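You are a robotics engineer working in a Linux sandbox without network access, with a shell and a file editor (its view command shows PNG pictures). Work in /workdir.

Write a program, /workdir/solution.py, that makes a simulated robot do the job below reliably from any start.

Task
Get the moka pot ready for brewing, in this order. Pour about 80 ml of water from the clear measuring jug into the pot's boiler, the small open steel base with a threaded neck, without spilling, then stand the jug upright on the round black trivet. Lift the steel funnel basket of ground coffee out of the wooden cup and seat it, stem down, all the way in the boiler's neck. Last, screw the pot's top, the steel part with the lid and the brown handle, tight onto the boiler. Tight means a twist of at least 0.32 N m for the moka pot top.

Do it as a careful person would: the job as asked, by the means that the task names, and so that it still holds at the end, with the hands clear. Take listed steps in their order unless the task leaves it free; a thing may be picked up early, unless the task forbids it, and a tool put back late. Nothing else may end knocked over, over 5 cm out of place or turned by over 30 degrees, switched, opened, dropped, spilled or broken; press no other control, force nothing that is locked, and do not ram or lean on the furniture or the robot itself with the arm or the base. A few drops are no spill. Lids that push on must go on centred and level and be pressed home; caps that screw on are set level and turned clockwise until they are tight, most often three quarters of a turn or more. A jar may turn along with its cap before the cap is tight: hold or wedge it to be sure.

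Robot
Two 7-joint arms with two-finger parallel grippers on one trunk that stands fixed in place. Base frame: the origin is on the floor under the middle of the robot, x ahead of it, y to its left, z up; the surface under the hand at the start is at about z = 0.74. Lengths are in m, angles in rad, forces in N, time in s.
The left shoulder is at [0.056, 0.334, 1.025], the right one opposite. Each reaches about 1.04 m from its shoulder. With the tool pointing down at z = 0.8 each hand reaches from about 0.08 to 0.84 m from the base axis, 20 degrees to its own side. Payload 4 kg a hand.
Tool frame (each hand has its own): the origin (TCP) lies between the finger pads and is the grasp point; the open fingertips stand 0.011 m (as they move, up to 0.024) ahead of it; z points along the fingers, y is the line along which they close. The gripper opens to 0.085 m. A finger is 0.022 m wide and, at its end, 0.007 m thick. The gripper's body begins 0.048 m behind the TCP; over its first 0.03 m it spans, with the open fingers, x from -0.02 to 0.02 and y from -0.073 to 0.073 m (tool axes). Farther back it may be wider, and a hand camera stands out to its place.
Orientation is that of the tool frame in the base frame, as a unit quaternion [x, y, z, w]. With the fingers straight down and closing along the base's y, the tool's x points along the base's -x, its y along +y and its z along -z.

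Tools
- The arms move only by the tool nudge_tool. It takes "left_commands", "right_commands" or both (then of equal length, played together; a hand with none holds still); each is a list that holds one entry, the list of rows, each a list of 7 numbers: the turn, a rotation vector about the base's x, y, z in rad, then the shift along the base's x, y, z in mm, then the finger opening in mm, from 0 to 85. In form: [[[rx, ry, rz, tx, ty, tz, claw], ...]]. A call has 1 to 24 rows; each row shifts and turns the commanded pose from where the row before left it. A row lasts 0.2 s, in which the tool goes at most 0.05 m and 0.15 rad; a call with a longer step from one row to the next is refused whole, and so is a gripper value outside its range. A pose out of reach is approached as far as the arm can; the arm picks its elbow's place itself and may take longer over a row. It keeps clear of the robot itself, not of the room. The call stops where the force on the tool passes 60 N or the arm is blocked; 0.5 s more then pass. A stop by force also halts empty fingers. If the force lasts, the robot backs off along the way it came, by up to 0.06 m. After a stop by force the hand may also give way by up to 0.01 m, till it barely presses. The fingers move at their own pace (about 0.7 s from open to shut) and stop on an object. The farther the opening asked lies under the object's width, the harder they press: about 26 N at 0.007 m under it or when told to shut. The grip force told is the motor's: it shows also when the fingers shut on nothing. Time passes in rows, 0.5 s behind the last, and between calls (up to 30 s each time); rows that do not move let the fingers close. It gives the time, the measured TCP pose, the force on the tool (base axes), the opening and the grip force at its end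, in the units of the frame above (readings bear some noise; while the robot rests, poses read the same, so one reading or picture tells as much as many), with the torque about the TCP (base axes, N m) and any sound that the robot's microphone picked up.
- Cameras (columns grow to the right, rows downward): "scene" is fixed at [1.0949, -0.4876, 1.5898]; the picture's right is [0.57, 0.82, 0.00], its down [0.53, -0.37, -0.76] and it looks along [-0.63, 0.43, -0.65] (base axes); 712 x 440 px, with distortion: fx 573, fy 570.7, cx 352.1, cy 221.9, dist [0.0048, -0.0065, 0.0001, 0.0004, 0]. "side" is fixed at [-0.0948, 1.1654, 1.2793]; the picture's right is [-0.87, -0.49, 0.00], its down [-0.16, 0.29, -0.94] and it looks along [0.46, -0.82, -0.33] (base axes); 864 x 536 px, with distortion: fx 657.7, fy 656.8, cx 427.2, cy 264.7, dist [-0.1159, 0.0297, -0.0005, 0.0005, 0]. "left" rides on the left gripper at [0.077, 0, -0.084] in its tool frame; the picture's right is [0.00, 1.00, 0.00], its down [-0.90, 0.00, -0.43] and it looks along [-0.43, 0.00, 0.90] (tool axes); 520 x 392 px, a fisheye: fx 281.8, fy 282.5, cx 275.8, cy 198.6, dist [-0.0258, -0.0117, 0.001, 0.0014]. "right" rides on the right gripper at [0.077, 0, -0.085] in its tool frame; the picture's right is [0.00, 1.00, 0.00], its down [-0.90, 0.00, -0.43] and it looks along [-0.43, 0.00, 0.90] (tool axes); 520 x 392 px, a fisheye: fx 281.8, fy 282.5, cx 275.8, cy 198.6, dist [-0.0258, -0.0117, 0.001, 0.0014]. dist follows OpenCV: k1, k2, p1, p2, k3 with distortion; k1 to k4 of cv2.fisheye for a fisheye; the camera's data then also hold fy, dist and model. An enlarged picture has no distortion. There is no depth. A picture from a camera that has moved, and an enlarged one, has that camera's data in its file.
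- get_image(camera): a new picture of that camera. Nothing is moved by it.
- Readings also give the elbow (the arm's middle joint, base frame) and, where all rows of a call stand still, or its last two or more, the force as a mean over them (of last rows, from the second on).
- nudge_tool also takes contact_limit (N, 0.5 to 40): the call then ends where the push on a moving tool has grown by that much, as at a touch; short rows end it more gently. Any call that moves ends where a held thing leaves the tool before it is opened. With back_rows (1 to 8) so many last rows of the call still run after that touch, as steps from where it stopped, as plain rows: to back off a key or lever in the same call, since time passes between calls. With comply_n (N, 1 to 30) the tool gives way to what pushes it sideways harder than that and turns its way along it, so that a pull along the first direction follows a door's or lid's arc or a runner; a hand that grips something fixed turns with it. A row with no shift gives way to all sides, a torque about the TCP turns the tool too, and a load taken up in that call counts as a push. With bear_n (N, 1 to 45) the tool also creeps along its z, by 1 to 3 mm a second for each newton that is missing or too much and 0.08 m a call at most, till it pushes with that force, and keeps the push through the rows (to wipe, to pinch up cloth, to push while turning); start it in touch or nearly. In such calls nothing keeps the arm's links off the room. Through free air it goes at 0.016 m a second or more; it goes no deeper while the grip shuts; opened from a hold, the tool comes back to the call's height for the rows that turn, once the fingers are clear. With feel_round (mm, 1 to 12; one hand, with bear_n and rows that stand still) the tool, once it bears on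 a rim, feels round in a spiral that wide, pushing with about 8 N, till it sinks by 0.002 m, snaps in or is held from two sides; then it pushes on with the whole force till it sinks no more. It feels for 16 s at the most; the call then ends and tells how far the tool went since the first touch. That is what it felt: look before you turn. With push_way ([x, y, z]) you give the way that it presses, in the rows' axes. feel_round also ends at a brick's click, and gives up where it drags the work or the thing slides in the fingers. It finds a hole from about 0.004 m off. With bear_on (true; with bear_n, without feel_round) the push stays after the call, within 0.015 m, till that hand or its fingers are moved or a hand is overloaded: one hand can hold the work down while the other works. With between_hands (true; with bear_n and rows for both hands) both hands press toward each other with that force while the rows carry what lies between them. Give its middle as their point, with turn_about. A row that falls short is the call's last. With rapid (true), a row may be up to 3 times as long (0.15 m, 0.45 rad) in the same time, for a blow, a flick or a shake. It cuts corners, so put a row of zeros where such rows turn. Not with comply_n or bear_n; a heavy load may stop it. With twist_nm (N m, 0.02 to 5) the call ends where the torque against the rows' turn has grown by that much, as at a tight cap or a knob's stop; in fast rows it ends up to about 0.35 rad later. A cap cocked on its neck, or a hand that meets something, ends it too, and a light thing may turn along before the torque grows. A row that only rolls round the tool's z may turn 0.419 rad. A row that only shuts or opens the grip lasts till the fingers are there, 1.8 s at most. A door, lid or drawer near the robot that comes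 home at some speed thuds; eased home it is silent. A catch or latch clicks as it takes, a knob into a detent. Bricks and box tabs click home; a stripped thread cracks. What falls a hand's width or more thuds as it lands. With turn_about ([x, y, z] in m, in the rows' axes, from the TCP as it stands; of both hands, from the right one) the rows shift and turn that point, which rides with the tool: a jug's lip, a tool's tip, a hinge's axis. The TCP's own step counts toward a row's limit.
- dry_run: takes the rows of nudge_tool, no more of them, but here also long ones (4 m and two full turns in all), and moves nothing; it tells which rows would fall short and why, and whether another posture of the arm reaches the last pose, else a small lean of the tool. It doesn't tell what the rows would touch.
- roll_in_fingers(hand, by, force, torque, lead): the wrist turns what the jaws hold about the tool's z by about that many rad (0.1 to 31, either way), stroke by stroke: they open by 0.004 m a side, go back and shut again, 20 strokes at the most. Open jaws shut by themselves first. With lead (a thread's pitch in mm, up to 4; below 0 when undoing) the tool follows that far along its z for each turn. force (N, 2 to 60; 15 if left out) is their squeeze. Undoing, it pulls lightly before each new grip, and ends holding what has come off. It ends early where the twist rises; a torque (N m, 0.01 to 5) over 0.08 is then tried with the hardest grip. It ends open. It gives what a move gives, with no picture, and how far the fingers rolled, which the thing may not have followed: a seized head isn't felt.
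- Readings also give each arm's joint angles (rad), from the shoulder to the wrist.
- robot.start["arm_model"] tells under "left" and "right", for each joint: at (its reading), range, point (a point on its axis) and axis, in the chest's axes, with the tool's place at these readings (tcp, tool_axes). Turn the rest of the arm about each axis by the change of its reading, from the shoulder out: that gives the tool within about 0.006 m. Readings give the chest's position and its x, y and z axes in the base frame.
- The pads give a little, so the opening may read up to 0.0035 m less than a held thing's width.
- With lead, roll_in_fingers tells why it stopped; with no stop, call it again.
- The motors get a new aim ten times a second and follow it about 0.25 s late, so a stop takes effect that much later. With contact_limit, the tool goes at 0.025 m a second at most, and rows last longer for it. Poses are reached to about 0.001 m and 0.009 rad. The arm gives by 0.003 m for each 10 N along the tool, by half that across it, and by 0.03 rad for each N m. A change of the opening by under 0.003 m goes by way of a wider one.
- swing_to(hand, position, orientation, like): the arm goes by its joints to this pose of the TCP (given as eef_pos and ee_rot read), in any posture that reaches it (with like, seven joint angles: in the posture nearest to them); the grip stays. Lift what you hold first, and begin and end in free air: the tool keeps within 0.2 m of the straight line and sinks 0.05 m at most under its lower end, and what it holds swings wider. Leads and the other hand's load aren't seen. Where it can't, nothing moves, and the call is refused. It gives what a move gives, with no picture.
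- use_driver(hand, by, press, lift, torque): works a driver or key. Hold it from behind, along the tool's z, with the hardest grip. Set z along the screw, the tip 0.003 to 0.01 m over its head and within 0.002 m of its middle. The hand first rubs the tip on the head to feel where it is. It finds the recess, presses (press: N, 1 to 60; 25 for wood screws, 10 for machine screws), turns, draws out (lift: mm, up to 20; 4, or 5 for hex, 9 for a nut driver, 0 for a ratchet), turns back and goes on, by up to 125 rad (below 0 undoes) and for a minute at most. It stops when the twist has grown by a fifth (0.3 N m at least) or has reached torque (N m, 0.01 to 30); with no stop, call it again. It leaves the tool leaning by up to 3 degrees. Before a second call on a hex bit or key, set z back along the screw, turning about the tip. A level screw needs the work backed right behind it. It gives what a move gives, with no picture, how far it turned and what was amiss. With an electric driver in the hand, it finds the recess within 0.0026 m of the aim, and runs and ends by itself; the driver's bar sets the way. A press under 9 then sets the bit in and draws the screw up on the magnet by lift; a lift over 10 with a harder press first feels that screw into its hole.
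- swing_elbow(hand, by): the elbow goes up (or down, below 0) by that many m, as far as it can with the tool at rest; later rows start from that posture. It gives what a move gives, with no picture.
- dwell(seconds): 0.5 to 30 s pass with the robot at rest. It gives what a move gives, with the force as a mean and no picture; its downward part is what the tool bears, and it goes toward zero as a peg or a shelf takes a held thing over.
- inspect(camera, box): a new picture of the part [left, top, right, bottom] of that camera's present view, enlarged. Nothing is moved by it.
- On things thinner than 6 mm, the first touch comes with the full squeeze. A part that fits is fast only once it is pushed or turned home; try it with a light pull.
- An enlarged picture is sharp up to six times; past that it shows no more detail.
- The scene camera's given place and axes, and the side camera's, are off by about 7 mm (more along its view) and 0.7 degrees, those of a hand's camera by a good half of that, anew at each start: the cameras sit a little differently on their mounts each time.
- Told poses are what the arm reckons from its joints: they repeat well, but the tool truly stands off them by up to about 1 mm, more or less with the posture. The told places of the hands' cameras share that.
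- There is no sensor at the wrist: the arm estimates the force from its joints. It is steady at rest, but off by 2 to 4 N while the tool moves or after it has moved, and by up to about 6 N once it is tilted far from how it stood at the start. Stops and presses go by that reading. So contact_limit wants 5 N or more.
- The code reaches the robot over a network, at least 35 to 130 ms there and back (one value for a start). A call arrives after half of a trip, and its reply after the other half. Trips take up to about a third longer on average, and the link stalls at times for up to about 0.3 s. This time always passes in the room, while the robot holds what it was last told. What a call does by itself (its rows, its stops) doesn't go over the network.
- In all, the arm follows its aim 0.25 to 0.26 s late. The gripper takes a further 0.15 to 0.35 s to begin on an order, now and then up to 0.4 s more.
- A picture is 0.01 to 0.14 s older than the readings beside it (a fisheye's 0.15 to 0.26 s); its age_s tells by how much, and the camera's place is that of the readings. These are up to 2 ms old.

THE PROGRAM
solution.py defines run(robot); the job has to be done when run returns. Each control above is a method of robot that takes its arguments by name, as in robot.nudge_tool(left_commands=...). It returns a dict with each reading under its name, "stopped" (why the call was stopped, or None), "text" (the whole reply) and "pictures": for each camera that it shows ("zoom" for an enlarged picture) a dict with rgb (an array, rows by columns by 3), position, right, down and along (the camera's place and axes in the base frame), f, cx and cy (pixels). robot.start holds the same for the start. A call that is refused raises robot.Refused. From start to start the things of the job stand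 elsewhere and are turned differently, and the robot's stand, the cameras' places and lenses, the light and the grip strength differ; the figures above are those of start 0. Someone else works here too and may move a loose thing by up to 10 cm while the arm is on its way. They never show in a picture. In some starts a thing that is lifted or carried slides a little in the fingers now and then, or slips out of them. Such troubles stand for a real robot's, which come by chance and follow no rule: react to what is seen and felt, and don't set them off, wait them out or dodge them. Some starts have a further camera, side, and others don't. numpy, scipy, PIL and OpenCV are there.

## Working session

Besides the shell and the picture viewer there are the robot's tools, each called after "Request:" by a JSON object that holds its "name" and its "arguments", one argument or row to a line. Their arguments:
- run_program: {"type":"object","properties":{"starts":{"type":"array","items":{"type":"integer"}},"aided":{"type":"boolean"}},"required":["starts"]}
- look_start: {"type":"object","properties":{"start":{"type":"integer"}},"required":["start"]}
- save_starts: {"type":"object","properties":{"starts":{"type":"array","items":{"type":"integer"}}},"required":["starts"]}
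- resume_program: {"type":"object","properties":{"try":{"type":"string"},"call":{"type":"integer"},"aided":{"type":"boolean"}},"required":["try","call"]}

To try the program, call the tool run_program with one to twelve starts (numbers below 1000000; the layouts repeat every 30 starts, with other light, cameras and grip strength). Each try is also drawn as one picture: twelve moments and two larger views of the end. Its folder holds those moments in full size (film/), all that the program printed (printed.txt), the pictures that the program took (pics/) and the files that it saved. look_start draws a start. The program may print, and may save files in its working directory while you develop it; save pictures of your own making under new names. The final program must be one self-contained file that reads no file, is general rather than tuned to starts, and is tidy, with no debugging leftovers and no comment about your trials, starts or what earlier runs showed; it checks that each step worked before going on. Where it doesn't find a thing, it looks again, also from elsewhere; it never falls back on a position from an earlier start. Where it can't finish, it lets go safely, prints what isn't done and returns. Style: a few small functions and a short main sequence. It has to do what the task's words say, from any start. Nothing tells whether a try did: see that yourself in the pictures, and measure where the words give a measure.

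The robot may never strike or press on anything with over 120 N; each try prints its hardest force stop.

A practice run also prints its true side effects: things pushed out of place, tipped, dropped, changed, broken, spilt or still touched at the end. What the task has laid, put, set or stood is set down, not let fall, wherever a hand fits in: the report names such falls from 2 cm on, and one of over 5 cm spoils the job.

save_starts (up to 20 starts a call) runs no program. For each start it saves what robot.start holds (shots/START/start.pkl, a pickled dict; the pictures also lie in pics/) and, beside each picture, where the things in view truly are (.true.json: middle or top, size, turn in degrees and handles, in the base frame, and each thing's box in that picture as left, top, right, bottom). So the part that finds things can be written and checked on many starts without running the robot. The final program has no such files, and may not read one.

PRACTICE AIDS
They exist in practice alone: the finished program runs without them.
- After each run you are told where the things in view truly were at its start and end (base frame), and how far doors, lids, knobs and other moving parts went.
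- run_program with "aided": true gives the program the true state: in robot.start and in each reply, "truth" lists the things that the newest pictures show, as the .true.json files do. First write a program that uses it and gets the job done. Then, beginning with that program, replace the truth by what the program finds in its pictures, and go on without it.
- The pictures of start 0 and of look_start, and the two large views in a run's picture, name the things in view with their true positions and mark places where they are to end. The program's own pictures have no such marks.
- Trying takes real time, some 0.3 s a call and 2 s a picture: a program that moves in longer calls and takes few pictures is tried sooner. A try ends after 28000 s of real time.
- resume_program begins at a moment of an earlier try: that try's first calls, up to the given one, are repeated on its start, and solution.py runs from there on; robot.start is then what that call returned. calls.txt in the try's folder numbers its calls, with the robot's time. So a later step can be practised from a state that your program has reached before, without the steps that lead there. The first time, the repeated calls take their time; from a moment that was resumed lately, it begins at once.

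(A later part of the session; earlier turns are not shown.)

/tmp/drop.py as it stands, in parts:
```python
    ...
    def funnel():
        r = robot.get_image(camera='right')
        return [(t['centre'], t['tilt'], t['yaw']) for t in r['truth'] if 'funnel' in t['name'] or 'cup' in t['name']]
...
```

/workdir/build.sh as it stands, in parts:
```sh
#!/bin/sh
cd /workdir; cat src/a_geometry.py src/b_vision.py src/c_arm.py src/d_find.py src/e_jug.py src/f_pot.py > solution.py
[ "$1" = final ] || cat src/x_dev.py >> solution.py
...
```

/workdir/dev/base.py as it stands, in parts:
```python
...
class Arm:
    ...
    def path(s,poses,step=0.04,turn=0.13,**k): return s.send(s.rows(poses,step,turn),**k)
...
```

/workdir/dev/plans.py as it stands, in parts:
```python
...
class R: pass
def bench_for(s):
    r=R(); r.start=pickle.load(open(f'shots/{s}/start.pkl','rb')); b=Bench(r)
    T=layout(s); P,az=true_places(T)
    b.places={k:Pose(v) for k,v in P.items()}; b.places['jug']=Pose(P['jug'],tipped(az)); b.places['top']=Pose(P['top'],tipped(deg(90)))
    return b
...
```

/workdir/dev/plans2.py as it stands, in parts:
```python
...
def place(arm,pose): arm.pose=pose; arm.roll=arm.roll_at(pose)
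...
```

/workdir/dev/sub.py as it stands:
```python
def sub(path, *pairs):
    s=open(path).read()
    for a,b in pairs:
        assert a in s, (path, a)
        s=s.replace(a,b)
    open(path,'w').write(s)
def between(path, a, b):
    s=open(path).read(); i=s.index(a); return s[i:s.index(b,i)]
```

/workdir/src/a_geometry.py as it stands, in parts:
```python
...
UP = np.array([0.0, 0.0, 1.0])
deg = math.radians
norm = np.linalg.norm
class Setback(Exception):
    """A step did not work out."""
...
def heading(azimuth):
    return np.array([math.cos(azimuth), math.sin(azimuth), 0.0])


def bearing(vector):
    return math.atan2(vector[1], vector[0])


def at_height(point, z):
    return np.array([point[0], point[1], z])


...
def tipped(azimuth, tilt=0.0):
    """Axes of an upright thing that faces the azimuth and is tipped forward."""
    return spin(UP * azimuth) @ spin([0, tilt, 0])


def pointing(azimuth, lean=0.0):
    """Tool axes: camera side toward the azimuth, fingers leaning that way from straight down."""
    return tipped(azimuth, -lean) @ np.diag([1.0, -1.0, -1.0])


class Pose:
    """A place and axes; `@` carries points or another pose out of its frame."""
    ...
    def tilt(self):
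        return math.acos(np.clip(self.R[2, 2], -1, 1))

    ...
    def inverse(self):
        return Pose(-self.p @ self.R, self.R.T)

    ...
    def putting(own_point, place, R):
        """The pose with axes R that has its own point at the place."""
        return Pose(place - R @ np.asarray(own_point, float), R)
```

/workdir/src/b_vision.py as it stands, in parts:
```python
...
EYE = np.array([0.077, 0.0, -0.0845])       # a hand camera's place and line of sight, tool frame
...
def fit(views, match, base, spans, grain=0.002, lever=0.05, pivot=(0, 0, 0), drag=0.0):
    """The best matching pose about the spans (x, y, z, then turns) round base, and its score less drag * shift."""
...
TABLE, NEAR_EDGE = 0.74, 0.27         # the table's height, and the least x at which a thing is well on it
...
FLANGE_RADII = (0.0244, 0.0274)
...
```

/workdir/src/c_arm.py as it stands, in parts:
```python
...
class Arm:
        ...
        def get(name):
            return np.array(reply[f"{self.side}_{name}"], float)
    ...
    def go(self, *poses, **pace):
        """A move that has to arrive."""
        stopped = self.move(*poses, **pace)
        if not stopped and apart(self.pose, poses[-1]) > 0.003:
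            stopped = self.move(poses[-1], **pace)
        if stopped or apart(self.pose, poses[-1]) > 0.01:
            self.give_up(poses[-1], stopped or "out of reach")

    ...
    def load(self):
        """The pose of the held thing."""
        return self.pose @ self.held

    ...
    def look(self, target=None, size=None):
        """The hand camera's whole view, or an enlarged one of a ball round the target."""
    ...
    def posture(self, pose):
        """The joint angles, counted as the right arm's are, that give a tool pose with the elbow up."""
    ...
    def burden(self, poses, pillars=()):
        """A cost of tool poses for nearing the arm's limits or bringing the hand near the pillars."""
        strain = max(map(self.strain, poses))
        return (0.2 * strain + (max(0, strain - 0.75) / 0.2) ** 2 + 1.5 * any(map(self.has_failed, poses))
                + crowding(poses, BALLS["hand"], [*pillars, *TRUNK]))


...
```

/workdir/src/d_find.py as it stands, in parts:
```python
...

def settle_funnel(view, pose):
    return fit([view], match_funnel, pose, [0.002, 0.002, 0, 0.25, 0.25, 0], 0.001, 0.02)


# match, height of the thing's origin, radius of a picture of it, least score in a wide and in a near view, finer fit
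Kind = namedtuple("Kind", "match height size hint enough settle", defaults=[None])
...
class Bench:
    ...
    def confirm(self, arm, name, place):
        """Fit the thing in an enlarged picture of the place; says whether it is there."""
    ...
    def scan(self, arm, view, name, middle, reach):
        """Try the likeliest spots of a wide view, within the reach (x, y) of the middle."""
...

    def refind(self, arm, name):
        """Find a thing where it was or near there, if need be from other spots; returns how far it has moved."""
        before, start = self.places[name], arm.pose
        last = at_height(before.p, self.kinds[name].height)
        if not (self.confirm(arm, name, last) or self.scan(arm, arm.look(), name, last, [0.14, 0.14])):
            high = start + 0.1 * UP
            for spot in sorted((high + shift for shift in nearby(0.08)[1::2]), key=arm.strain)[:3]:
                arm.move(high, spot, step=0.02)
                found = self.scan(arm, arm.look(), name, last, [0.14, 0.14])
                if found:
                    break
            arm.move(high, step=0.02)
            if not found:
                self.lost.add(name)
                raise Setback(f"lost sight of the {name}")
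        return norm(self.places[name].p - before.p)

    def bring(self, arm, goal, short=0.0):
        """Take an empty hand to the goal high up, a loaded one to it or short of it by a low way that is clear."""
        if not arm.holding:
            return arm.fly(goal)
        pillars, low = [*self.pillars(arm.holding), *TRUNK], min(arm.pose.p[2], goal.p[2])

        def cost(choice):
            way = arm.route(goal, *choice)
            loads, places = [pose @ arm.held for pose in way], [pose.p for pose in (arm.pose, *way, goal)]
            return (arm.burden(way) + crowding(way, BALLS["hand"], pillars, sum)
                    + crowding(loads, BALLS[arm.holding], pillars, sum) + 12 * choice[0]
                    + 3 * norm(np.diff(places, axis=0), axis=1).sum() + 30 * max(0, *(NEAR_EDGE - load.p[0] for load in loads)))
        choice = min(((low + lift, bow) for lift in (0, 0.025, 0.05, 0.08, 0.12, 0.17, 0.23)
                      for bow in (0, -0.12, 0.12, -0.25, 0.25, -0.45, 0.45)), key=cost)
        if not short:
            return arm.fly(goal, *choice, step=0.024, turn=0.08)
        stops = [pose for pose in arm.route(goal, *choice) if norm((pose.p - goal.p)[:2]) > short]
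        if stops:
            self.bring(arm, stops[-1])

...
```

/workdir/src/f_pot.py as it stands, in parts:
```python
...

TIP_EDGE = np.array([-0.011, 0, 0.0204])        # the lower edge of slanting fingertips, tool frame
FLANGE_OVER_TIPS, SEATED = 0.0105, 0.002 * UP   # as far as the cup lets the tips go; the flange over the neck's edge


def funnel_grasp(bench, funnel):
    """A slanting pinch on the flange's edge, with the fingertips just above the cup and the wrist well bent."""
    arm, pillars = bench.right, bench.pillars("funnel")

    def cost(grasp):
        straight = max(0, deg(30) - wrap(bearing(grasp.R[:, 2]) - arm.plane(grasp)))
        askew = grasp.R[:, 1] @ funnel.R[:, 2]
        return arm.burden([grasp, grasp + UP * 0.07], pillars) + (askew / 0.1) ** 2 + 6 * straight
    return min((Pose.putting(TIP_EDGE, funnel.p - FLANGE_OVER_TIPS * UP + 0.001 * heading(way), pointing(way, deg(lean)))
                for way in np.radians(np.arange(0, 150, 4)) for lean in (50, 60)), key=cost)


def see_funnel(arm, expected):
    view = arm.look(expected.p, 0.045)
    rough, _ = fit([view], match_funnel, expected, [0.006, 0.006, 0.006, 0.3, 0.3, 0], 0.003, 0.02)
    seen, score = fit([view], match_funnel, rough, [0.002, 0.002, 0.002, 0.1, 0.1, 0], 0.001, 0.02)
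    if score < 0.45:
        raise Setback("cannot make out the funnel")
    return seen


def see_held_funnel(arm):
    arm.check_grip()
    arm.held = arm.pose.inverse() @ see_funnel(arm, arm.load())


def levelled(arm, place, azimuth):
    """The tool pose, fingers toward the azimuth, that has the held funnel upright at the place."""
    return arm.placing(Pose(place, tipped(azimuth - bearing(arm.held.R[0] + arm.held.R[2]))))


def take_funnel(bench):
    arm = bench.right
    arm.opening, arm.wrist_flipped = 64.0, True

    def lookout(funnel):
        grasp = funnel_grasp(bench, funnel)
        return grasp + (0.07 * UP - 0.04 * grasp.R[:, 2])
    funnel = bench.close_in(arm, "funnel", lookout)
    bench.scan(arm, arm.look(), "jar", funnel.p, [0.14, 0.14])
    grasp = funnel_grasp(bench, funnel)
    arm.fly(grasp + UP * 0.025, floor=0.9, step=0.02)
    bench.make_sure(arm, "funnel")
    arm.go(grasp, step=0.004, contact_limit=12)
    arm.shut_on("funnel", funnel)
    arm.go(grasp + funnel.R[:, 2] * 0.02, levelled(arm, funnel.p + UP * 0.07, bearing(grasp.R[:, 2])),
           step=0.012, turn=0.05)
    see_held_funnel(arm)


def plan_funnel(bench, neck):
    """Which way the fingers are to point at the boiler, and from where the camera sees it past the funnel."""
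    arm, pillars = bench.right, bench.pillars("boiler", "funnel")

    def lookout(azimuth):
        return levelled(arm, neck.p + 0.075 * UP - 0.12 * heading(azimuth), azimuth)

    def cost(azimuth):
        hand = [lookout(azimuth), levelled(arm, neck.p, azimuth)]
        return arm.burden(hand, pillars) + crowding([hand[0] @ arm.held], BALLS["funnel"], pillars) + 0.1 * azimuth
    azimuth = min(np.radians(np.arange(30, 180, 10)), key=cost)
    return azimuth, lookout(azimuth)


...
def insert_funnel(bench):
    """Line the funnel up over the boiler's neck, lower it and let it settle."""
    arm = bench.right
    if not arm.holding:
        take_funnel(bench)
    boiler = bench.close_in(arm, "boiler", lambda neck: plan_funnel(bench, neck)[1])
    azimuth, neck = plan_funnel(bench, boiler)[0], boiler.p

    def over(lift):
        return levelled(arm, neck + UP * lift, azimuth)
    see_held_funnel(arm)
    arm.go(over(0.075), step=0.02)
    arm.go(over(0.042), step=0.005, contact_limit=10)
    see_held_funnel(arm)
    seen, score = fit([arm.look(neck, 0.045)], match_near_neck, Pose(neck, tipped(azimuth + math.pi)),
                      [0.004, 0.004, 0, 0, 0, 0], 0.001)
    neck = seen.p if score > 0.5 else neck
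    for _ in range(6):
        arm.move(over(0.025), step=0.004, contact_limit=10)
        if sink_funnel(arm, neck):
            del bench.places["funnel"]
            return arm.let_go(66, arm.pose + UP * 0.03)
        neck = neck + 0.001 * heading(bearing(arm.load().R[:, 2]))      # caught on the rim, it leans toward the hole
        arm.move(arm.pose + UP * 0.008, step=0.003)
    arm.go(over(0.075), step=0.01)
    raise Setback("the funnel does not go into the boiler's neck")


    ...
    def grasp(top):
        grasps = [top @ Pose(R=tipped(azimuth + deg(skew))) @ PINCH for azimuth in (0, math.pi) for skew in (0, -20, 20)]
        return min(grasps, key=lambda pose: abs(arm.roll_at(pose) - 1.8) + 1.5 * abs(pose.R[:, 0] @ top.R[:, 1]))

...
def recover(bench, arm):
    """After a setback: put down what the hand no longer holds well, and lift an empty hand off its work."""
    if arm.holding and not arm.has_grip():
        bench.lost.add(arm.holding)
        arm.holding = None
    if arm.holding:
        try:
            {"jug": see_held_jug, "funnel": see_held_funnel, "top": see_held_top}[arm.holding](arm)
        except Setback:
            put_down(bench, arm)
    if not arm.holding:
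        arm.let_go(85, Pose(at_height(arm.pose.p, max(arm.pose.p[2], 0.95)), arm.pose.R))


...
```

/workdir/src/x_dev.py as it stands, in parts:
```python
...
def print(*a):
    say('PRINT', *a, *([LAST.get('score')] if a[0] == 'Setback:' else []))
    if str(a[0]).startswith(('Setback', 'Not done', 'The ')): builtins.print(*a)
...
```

```bash
cd /workdir; rm -rf src_v4; cp -r src src_v4; python - <<'E'
import sys; sys.path.insert(0,'dev')
from sub import *
sub('src/d_find.py',
 (between('src/d_find.py','def settle_funnel','# match, height'),
'''def settle_funnel(view, pose, sunk=0.0):
    rough, _ = fit([view], match_funnel, pose, [0.006, 0.006, sunk, 0.3, 0.3, 0], 0.003, 0.02)
    return fit([view], match_funnel, rough, [0.002, 0.002, sunk / 3, 0.1, 0.1, 0], 0.001, 0.02)


'''),
 (between('src/d_find.py','    def refind','    def bring'),
'''    def refind(self, arm, name):
        """Find a thing where it was or near there; returns how far it has moved."""
        before = self.places[name].p
        last = at_height(before, self.kinds[name].height)
        if not (self.confirm(arm, name, last) or self.scan(arm, arm.look(), name, last, [0.14, 0.14])):
            self.lost.add(name)
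            raise Setback(f"lost sight of the {name}")
        return norm(self.places[name].p - before)

'''))
sub('src/f_pot.py',
 (between('src/f_pot.py','TIP_EDGE = np.array','def see_held_funnel'),
'''TIP_EDGE = np.array([-0.011, 0, 0.0204])        # the lower edge of slanting fingertips, tool frame
ON_PADS = TIP_EDGE + [0.0076, 0, -0.0076]       # where they pinch the flange: as far in as the cup's rim allows
FUNNEL_CLEAR = TABLE + 0.146                    # the flange's height at which the stem passes over that rim
SEATED = 0.002 * UP                             # the flange over the neck's edge


def funnel_grasp(bench, funnel):
    """A slanting pinch across the flange, with the wrist well bent."""
    arm, pillars = bench.right, bench.pillars("funnel")

    def cost(grasp):
        over, askew, along = funnel.R[:, 2] @ grasp.R
        flat, straight = math.atan2(over, -along) - deg(72), 0.55 + arm.posture(grasp)[5]
        return (arm.burden([grasp, grasp + UP * 0.07], pillars) + (askew / 0.1) ** 2
                + 8 * max(0, flat) + 6 * max(0, straight))
    return min((Pose.putting(ON_PADS, funnel.p, pointing(way, deg(lean)))
                for way in np.radians(np.arange(-32, 150, 4)) for lean in (50, 60, 70)), key=cost)


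def see_funnel(arm, expected):
    seen, score = settle_funnel(arm.look(expected.p, 0.045), expected, 0.006)
    if score < 0.45:
        raise Setback("cannot make out the funnel")
    return seen


'''),
 ('''def levelled(arm''','''def lift_funnel(arm):
    """Raise the funnel straight up till its stem is clear."""
    arm.go(arm.pose + UP * max(0, FUNNEL_CLEAR - arm.load().p[2]), step=0.012)
    see_held_funnel(arm)


def levelled(arm'''),
 (between('src/f_pot.py','    arm.go(grasp + funnel.R[:, 2] * 0.02','def plan_funnel'),'''    lift_funnel(arm)


'''),
 ('''    def lookout(azimuth):
        return levelled(arm, neck.p + 0.075 * UP - 0.12 * heading(azimuth), azimuth)
''','''    eye = arm.held.inverse() @ EYE
    short = 2 * FLANGE_RADII[1] + 0.075 * (norm(eye[:2]) + FLANGE_RADII[1]) / eye[2]

    def lookout(azimuth):
        return levelled(arm, neck.p + 0.075 * UP - short * heading(azimuth), azimuth)
'''),
 ('''    arm, pillars = bench.right, bench.pillars("boiler", "funnel")

    eye''','''    arm, pillars = bench.right, bench.pillars("boiler", "funnel")
    eye'''),
 ('''    arm.go(over(0.075), step=0.01)
    raise Setback("the funnel does not go into''','''    raise Setback("the funnel does not go into'''),
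 ('"funnel": see_held_funnel, "top"','"funnel": lift_funnel, "top"'))
E
./build.sh; sed -n 1,40p dev/plans.py; cat > dev/g1.py <<'E'
from plans2 import *
for s in (0,5,10,22):
    b=bench_for(s); R=b.right; R.wrist_flipped=True
    print(s,b.places['funnel'].p, b.places.get('jar').p)
    for d,t in [(30,12)]+[(d,20) for d in range(-180,180,30)]:
        f=Pose(b.places['funnel'].p,tipped(deg(d),deg(t))); g=funnel_grasp(b,f); o,a,l=f.R[:,2]@g.R
        R.holding,R.held='funnel',g.inverse()@f; place(R,g+UP*0.058); faz,lo=plan_funnel(b,b.places['boiler'])
        print(f'  dir {d:4d} tilt {t} way {math.degrees(bearing(g.R[:,2])):4.0f} lean {180-math.degrees(g.tilt()):3.0f} askew {a*57.3:5.1f} slant {math.degrees(math.atan2(o,-l)):3.0f} burden {R.burden([g],b.pillars("funnel")):.2f}',R.posture(g)[4:].round(1), f'-> {math.degrees(faz):3.0f}', bring(b,R,lo)); R.holding=None
E
cd dev; python g1.py
```

```text
"""Offline check of the planners on all 30 layouts."""
import sys,pickle,time; sys.path.insert(0,'dev')
exec(''.join(open(f'src/{f}.py').read() for f in 'a_geometry b_vision c_arm d_find e_jug f_pot'.split()))
from truths import layout
from v1 import true_places
np.set_printoptions(precision=3,suppress=True,linewidth=200)
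class R: pass
def bench_for(s):
    r=R(); r.start=pickle.load(open(f'shots/{s}/start.pkl','rb')); b=Bench(r)
    T=layout(s); P,az=true_places(T)
    b.places={k:Pose(v) for k,v in P.items()}; b.places['jug']=Pose(P['jug'],tipped(az)); b.places['top']=Pose(P['top'],tipped(deg(90)))
    return b
if __name__=='__main__':
  for s in range(30):
    b=bench_for(s); t=time.time(); jug=b.places['jug']; line=f'{s:2d} jug {jug.p[:2]} az {math.degrees(bearing(jug.R[:,0])):5.0f} pick {pick_burden(b,jug):6.1f}'
    if pick_burden(b,jug)>1.0:
        hand=plan_turn(b,jug); end=hand[-1]@(jug.inverse()@hand[0]).inverse()
        line+=f' turn->{math.degrees(bearing(end.R[:,0])):4.0f} shift {norm(end.p-jug.p):.2f} cost {b.right.burden(hand,b.pillars("jug")):.1f} strain {max(map(b.right.strain,hand)):.2f} pick {pick_burden(b,end):.1f}'
    else: line+=' '*52
    az,watch=plan_pour(b); neck=b.places['boiler'].p
    hands=[pouring(neck,az,deg(k))@FROM_BEHIND for k in (30,50,70)]
    line+=f' | pour {math.degrees(az):4.0f} {b.right.burden(hands,b.pillars("jug","boiler")):.1f} watch {b.left.burden([watch],b.pillars("jug","boiler")):.1f}'
    if 'trivet' in b.places:
        j=plan_stand(b,b.places['trivet']); line+=f' | stand {math.degrees(bearing(j.R[:,0])):4.0f} {pick_burden(b,j):.1f} {b.right.burden([waiting(j)@FROM_BEHIND]):.1f} gap {norm((j.p-neck)[:2]):.2f}'
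    print(line,f'{time.time()-t:.1f}s')Traceback (most recent call last):
  File "/workdir/dev/g1.py", line 1, in <module>
    from plans2 import *
  File "/workdir/dev/plans2.py", line 1, in <module>
    from plans import *
  File "/workdir/dev/plans.py", line 3, in <module>
    exec(''.join(open(f'src/{f}.py').read() for f in 'a_geometry b_vision c_arm d_find e_jug f_pot'.split()))
         ~~~~~~~^^^^^^^^^^^^^^^^^^^^^^^^^^^^^^^^^^^^^^^^^^^^^^^^^^^^^^^^^^^^^^^^^^^^^^^^^^^^^^^^^^^^^^^^^^^^
  File "/workdir/dev/plans.py", line 3, in <genexpr>
    exec(''.join(open(f'src/{f}.py').read() for f in 'a_geometry b_vision c_arm d_find e_jug f_pot'.split()))
                 ~~~~^^^^^^^^^^^^^^^
FileNotFoundError: [Errno 2] No such file or directory: 'src/a_geometry.py'
```

```bash
cd /workdir; python dev/g1.py
```

```text
0 [0.847 0.107 0.827] [0.831 0.208 0.871]
  dir   30 tilt 12 way   56 lean  60 askew   5.2 slant  71 burden 0.59 [ 1.7 -0.6 -1.4] ->  80 lift 0.00 bow  0.12 L 0.43 gap  23/ 26 s 0.76
  dir -180 tilt 20 way    8 lean  70 askew  -2.7 slant  50 burden 4.85 [-1.  -0.6  0.7] ->  50 lift 0.03 bow  0.12 L 0.51 gap  23/  8 s 0.61
  dir -150 tilt 20 way   44 lean  70 askew  -4.7 slant  51 burden 1.37 [ 0.8 -0.5 -0.5] ->  50 lift 0.03 bow  0.12 L 0.51 gap  21/ 20 s 0.60
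  dir -120 tilt 20 way   64 lean  70 askew  -1.4 slant  50 burden 0.37 [ 1.5 -0.8 -1.1] ->  50 lift 0.00 bow  0.12 L 0.47 gap  20/ 31 s 0.81
  dir  -90 tilt 20 way   68 lean  70 askew   7.3 slant  51 burden 0.74 [ 1.6 -0.9 -1.2] ->  60 lift 0.03 bow  0.12 L 0.50 gap  19/ 34 s 0.88
  dir  -60 tilt 20 way   72 lean  70 askew  14.6 slant  56 burden 1.47 [ 1.8 -1.  -1.4] ->  50 lift 0.00 bow  0.12 L 0.48 gap  19/ 36 s 0.96
  dir  -30 tilt 20 way    8 lean  60 askew  12.1 slant  76 burden 5.24 [-1.5 -0.4  1.3] ->  90 lift 0.03 bow  0.12 L 0.44 gap  20/  9 s 0.70
  dir    0 tilt 20 way   12 lean  50 askew   4.1 slant  70 burden 5.07 [-2.3 -0.4  2.1] ->  80 lift 0.03 bow  0.12 L 0.46 gap  22/ 10 s 0.81
  dir   30 tilt 20 way   52 lean  50 askew   7.3 slant  69 burden 1.17 [ 2.3 -0.5 -2. ] ->  90 lift 0.00 bow  0.12 L 0.40 gap  24/ 23 s 0.85
  dir   60 tilt 20 way   56 lean  50 askew  -1.4 slant  70 burden 1.10 [ 2.3 -0.6 -1.9] ->  80 lift 0.00 bow  0.12 L 0.43 gap  25/ 25 s 0.89
  dir   90 tilt 20 way   68 lean  60 askew  -7.3 slant  79 burden 1.13 [ 2.  -0.9 -1.6] ->  70 lift 0.00 bow  0.12 L 0.45 gap  26/ 31 s 0.94
  dir  120 tilt 20 way   68 lean  60 askew -15.4 slant  73 burden 1.13 [ 2.  -0.9 -1.6] ->  70 lift 0.00 bow  0.12 L 0.45 gap  26/ 33 s 0.94
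  dir  150 tilt 20 way    8 lean  70 askew -12.1 slant  54 burden 4.85 [-1.  -0.6  0.7] ->  40 lift 0.03 bow  0.12 L 0.53 gap  25/  8 s 0.66
5 [0.747 0.057 0.827] [0.731 0.158 0.871]
  dir   30 tilt 12 way   56 lean  60 askew   5.2 slant  71 burden 0.51 [ 1.2 -0.6 -0.7] ->  90 lift 0.03 bow -0.12 L 0.42 gap  23/ 22 s 0.62
  dir -180 tilt 20 way    8 lean  70 askew  -2.7 slant  50 burden 4.81 [-0.8 -0.8  0.4] ->  80 lift 0.03 bow  0.00 L 0.40 gap  23/  8 s 0.71
  dir -150 tilt 20 way   44 lean  70 askew  -4.7 slant  51 burden 1.33 [ 0.5 -0.8 -0.2] ->  80 lift 0.03 bow  0.00 L 0.40 gap  21/ 20 s 0.68
  dir -120 tilt 20 way   64 lean  70 askew  -1.4 slant  50 burden 0.13 [ 1.2 -0.9 -0.6] ->  90 lift 0.03 bow  0.00 L 0.39 gap  20/ 31 s 0.65
  dir  -90 tilt 20 way   84 lean  70 askew   2.0 slant  50 burden 0.16 [ 1.7 -1.2 -1. ] ->  90 lift 0.03 bow  0.00 L 0.39 gap  19/ 44 s 0.75
  dir  -60 tilt 20 way   92 lean  60 askew   9.2 slant  42 burden 1.07 [ 2.  -1.3 -1.3] ->  90 lift 0.00 bow  0.00 L 0.35 gap  19/ 42 s 0.94
  dir  -30 tilt 20 way   92 lean  60 askew  16.6 slant  49 burden 1.07 [ 2.  -1.3 -1.3] -> 100 lift 0.00 bow  0.00 L 0.34 gap  20/ 29 s 0.94
  dir    0 tilt 20 way   12 lean  60 askew   4.1 slant  80 burden 4.64 [-0.8 -0.5  0.5] ->  80 lift 0.05 bow  0.12 L 0.50 gap  22/ 10 s 0.86
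  dir   30 tilt 20 way   48 lean  60 askew   6.1 slant  79 burden 1.08 [ 0.9 -0.6 -0.5] ->  80 lift 0.03 bow -0.12 L 0.45 gap  24/ 17 s 0.89
  dir   60 tilt 20 way   64 lean  50 askew   1.4 slant  70 burden 0.26 [ 1.9 -0.6 -1.3] ->  80 lift 0.00 bow -0.12 L 0.40 gap  25/ 30 s 0.82
  dir   90 tilt 20 way   84 lean  50 askew  -2.0 slant  70 burden 0.26 [ 2.2 -1.1 -1.4] ->  80 lift 0.03 bow  0.00 L 0.42 gap  26/ 31 s 0.84
  dir  120 tilt 20 way   92 lean  50 askew  -9.2 slant  68 burden 1.25 [ 2.2 -1.3 -1.5] ->  80 lift 0.03 bow  0.00 L 0.41 gap  26/ 29 s 0.97
  dir  150 tilt 20 way    8 lean  70 askew -12.1 slant  54 burden 4.81 [-0.8 -0.8  0.4] ->  80 lift 0.03 bow  0.00 L 0.41 gap  25/  8 s 0.64
10 [0.747 0.057 0.827] [0.731 0.158 0.871]
  dir   30 tilt 12 way   56 lean  60 askew   5.2 slant  71 burden 0.51 [ 1.2 -0.6 -0.7] -> 140 lift 0.03 bow -0.12 L 0.49 gap  23/ 16 s 0.84
  dir -180 tilt 20 way    8 lean  70 askew  -2.7 slant  50 burden 4.81 [-0.8 -0.8  0.4] -> 110 lift 0.03 bow  0.00 L 0.53 gap  23/  8 s 0.77
  dir -150 tilt 20 way   44 lean  70 askew  -4.7 slant  51 burden 1.33 [ 0.5 -0.8 -0.2] -> 110 lift 0.03 bow  0.00 L 0.53 gap  21/ 20 s 0.78
  dir -120 tilt 20 way   64 lean  70 askew  -1.4 slant  50 burden 0.13 [ 1.2 -0.9 -0.6] -> 120 lift 0.03 bow  0.00 L 0.52 gap  20/ 31 s 0.80
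  dir  -90 tilt 20 way   84 lean  70 askew   2.0 slant  50 burden 0.16 [ 1.7 -1.2 -1. ] -> 120 lift 0.03 bow  0.00 L 0.52 gap  19/ 42 s 0.79
  dir  -60 tilt 20 way   92 lean  60 askew   9.2 slant  42 burden 1.07 [ 2.  -1.3 -1.3] -> 130 lift 0.00 bow  0.00 L 0.46 gap  19/ 35 s 0.94
  dir  -30 tilt 20 way   92 lean  60 askew  16.6 slant  49 burden 1.07 [ 2.  -1.3 -1.3] -> 130 lift 0.00 bow  0.00 L 0.46 gap  20/ 28 s 0.94
  dir    0 tilt 20 way   12 lean  60 askew   4.1 slant  80 burden 4.64 [-0.8 -0.5  0.5] -> 140 lift 0.05 bow  0.00 L 0.51 gap  22/ -2 s 0.94
  dir   30 tilt 20 way   48 lean  60 askew   6.1 slant  79 burden 1.08 [ 0.9 -0.6 -0.5] -> 140 lift 0.05 bow  0.00 L 0.51 gap  24/  1 s 0.92
  dir   60 tilt 20 way   64 lean  50 askew   1.4 slant  70 burden 0.26 [ 1.9 -0.6 -1.3] -> 140 lift 0.03 bow -0.12 L 0.49 gap  25/ 15 s 0.85
  dir   90 tilt 20 way   84 lean  50 askew  -2.0 slant  70 burden 0.26 [ 2.2 -1.1 -1.4] -> 130 lift 0.03 bow  0.00 L 0.49 gap  26/ 29 s 0.84
  dir  120 tilt 20 way   92 lean  50 askew  -9.2 slant  68 burden 1.25 [ 2.2 -1.3 -1.5] -> 130 lift 0.03 bow  0.00 L 0.48 gap  26/ 28 s 0.97
  dir  150 tilt 20 way    8 lean  70 askew -12.1 slant  54 burden 4.81 [-0.8 -0.8  0.4] -> 100 lift 0.03 bow  0.00 L 0.55 gap  25/  8 s 0.77
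22 [0.797 0.157 0.827] [0.781 0.258 0.871]
  dir   30 tilt 12 way   60 lean  60 askew   6.0 slant  70 burden 0.36 [ 1.6 -0.6 -1.2] -> 100 lift 0.00 bow  0.00 L 0.43 gap  23/ 28 s 0.69
  dir -180 tilt 20 way    8 lean  70 askew  -2.7 slant  50 burden 4.85 [-1.1 -0.7  0.8] ->  90 lift 0.03 bow  0.00 L 0.49 gap  23/  8 s 0.59
  dir -150 tilt 20 way   44 lean  70 askew  -4.7 slant  51 burden 1.35 [ 0.5 -0.6 -0.3] ->  90 lift 0.03 bow  0.00 L 0.49 gap  21/ 20 s 0.52
  dir -120 tilt 20 way   64 lean  70 askew  -1.4 slant  50 burden 0.18 [ 1.3 -0.7 -0.9] ->  90 lift 0.03 bow  0.00 L 0.49 gap  20/ 31 s 0.67
  dir  -90 tilt 20 way   72 lean  70 askew   6.1 slant  51 burden 0.30 [ 1.6 -0.9 -1.1] -> 100 lift 0.03 bow  0.00 L 0.48 gap  19/ 36 s 0.80
  dir  -60 tilt 20 way   80 lean  70 askew  12.6 slant  54 burden 1.51 [ 1.8 -1.  -1.4] -> 100 lift 0.03 bow  0.00 L 0.48 gap  19/ 42 s 0.96
  dir  -30 tilt 20 way    8 lean  60 askew  12.1 slant  76 burden 5.23 [-1.6 -0.5  1.2] -> 100 lift 0.03 bow  0.00 L 0.47 gap  20/  9 s 0.71
  dir    0 tilt 20 way   12 lean  50 askew   4.1 slant  70 burden 5.03 [-2.2 -0.5  1.9] -> 100 lift 0.03 bow  0.00 L 0.47 gap  22/ 10 s 0.77
  dir   30 tilt 20 way   56 lean  50 askew   8.6 slant  68 burden 0.69 [ 2.2 -0.5 -1.9] -> 100 lift 0.00 bow  0.00 L 0.43 gap  24/ 25 s 0.77
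  dir   60 tilt 20 way   60 lean  50 askew   0.0 slant  70 burden 0.52 [ 2.2 -0.6 -1.8] -> 100 lift 0.00 bow  0.00 L 0.43 gap  25/ 28 s 0.81
  dir   90 tilt 20 way   72 lean  50 askew  -6.1 slant  69 burden 1.20 [ 2.3 -0.9 -1.8] ->  90 lift 0.00 bow  0.00 L 0.45 gap  26/ 35 s 0.97
  dir  120 tilt 20 way   76 lean  60 askew -13.6 slant  75 burden 1.05 [ 2.  -0.9 -1.5] ->  90 lift 0.00 bow  0.00 L 0.45 gap  26/ 29 s 0.93
  dir  150 tilt 20 way    8 lean  70 askew -12.1 slant  54 burden 4.85 [-1.1 -0.7  0.8] ->  90 lift 0.03 bow  0.00 L 0.49 gap  25/  8 s 0.59
```

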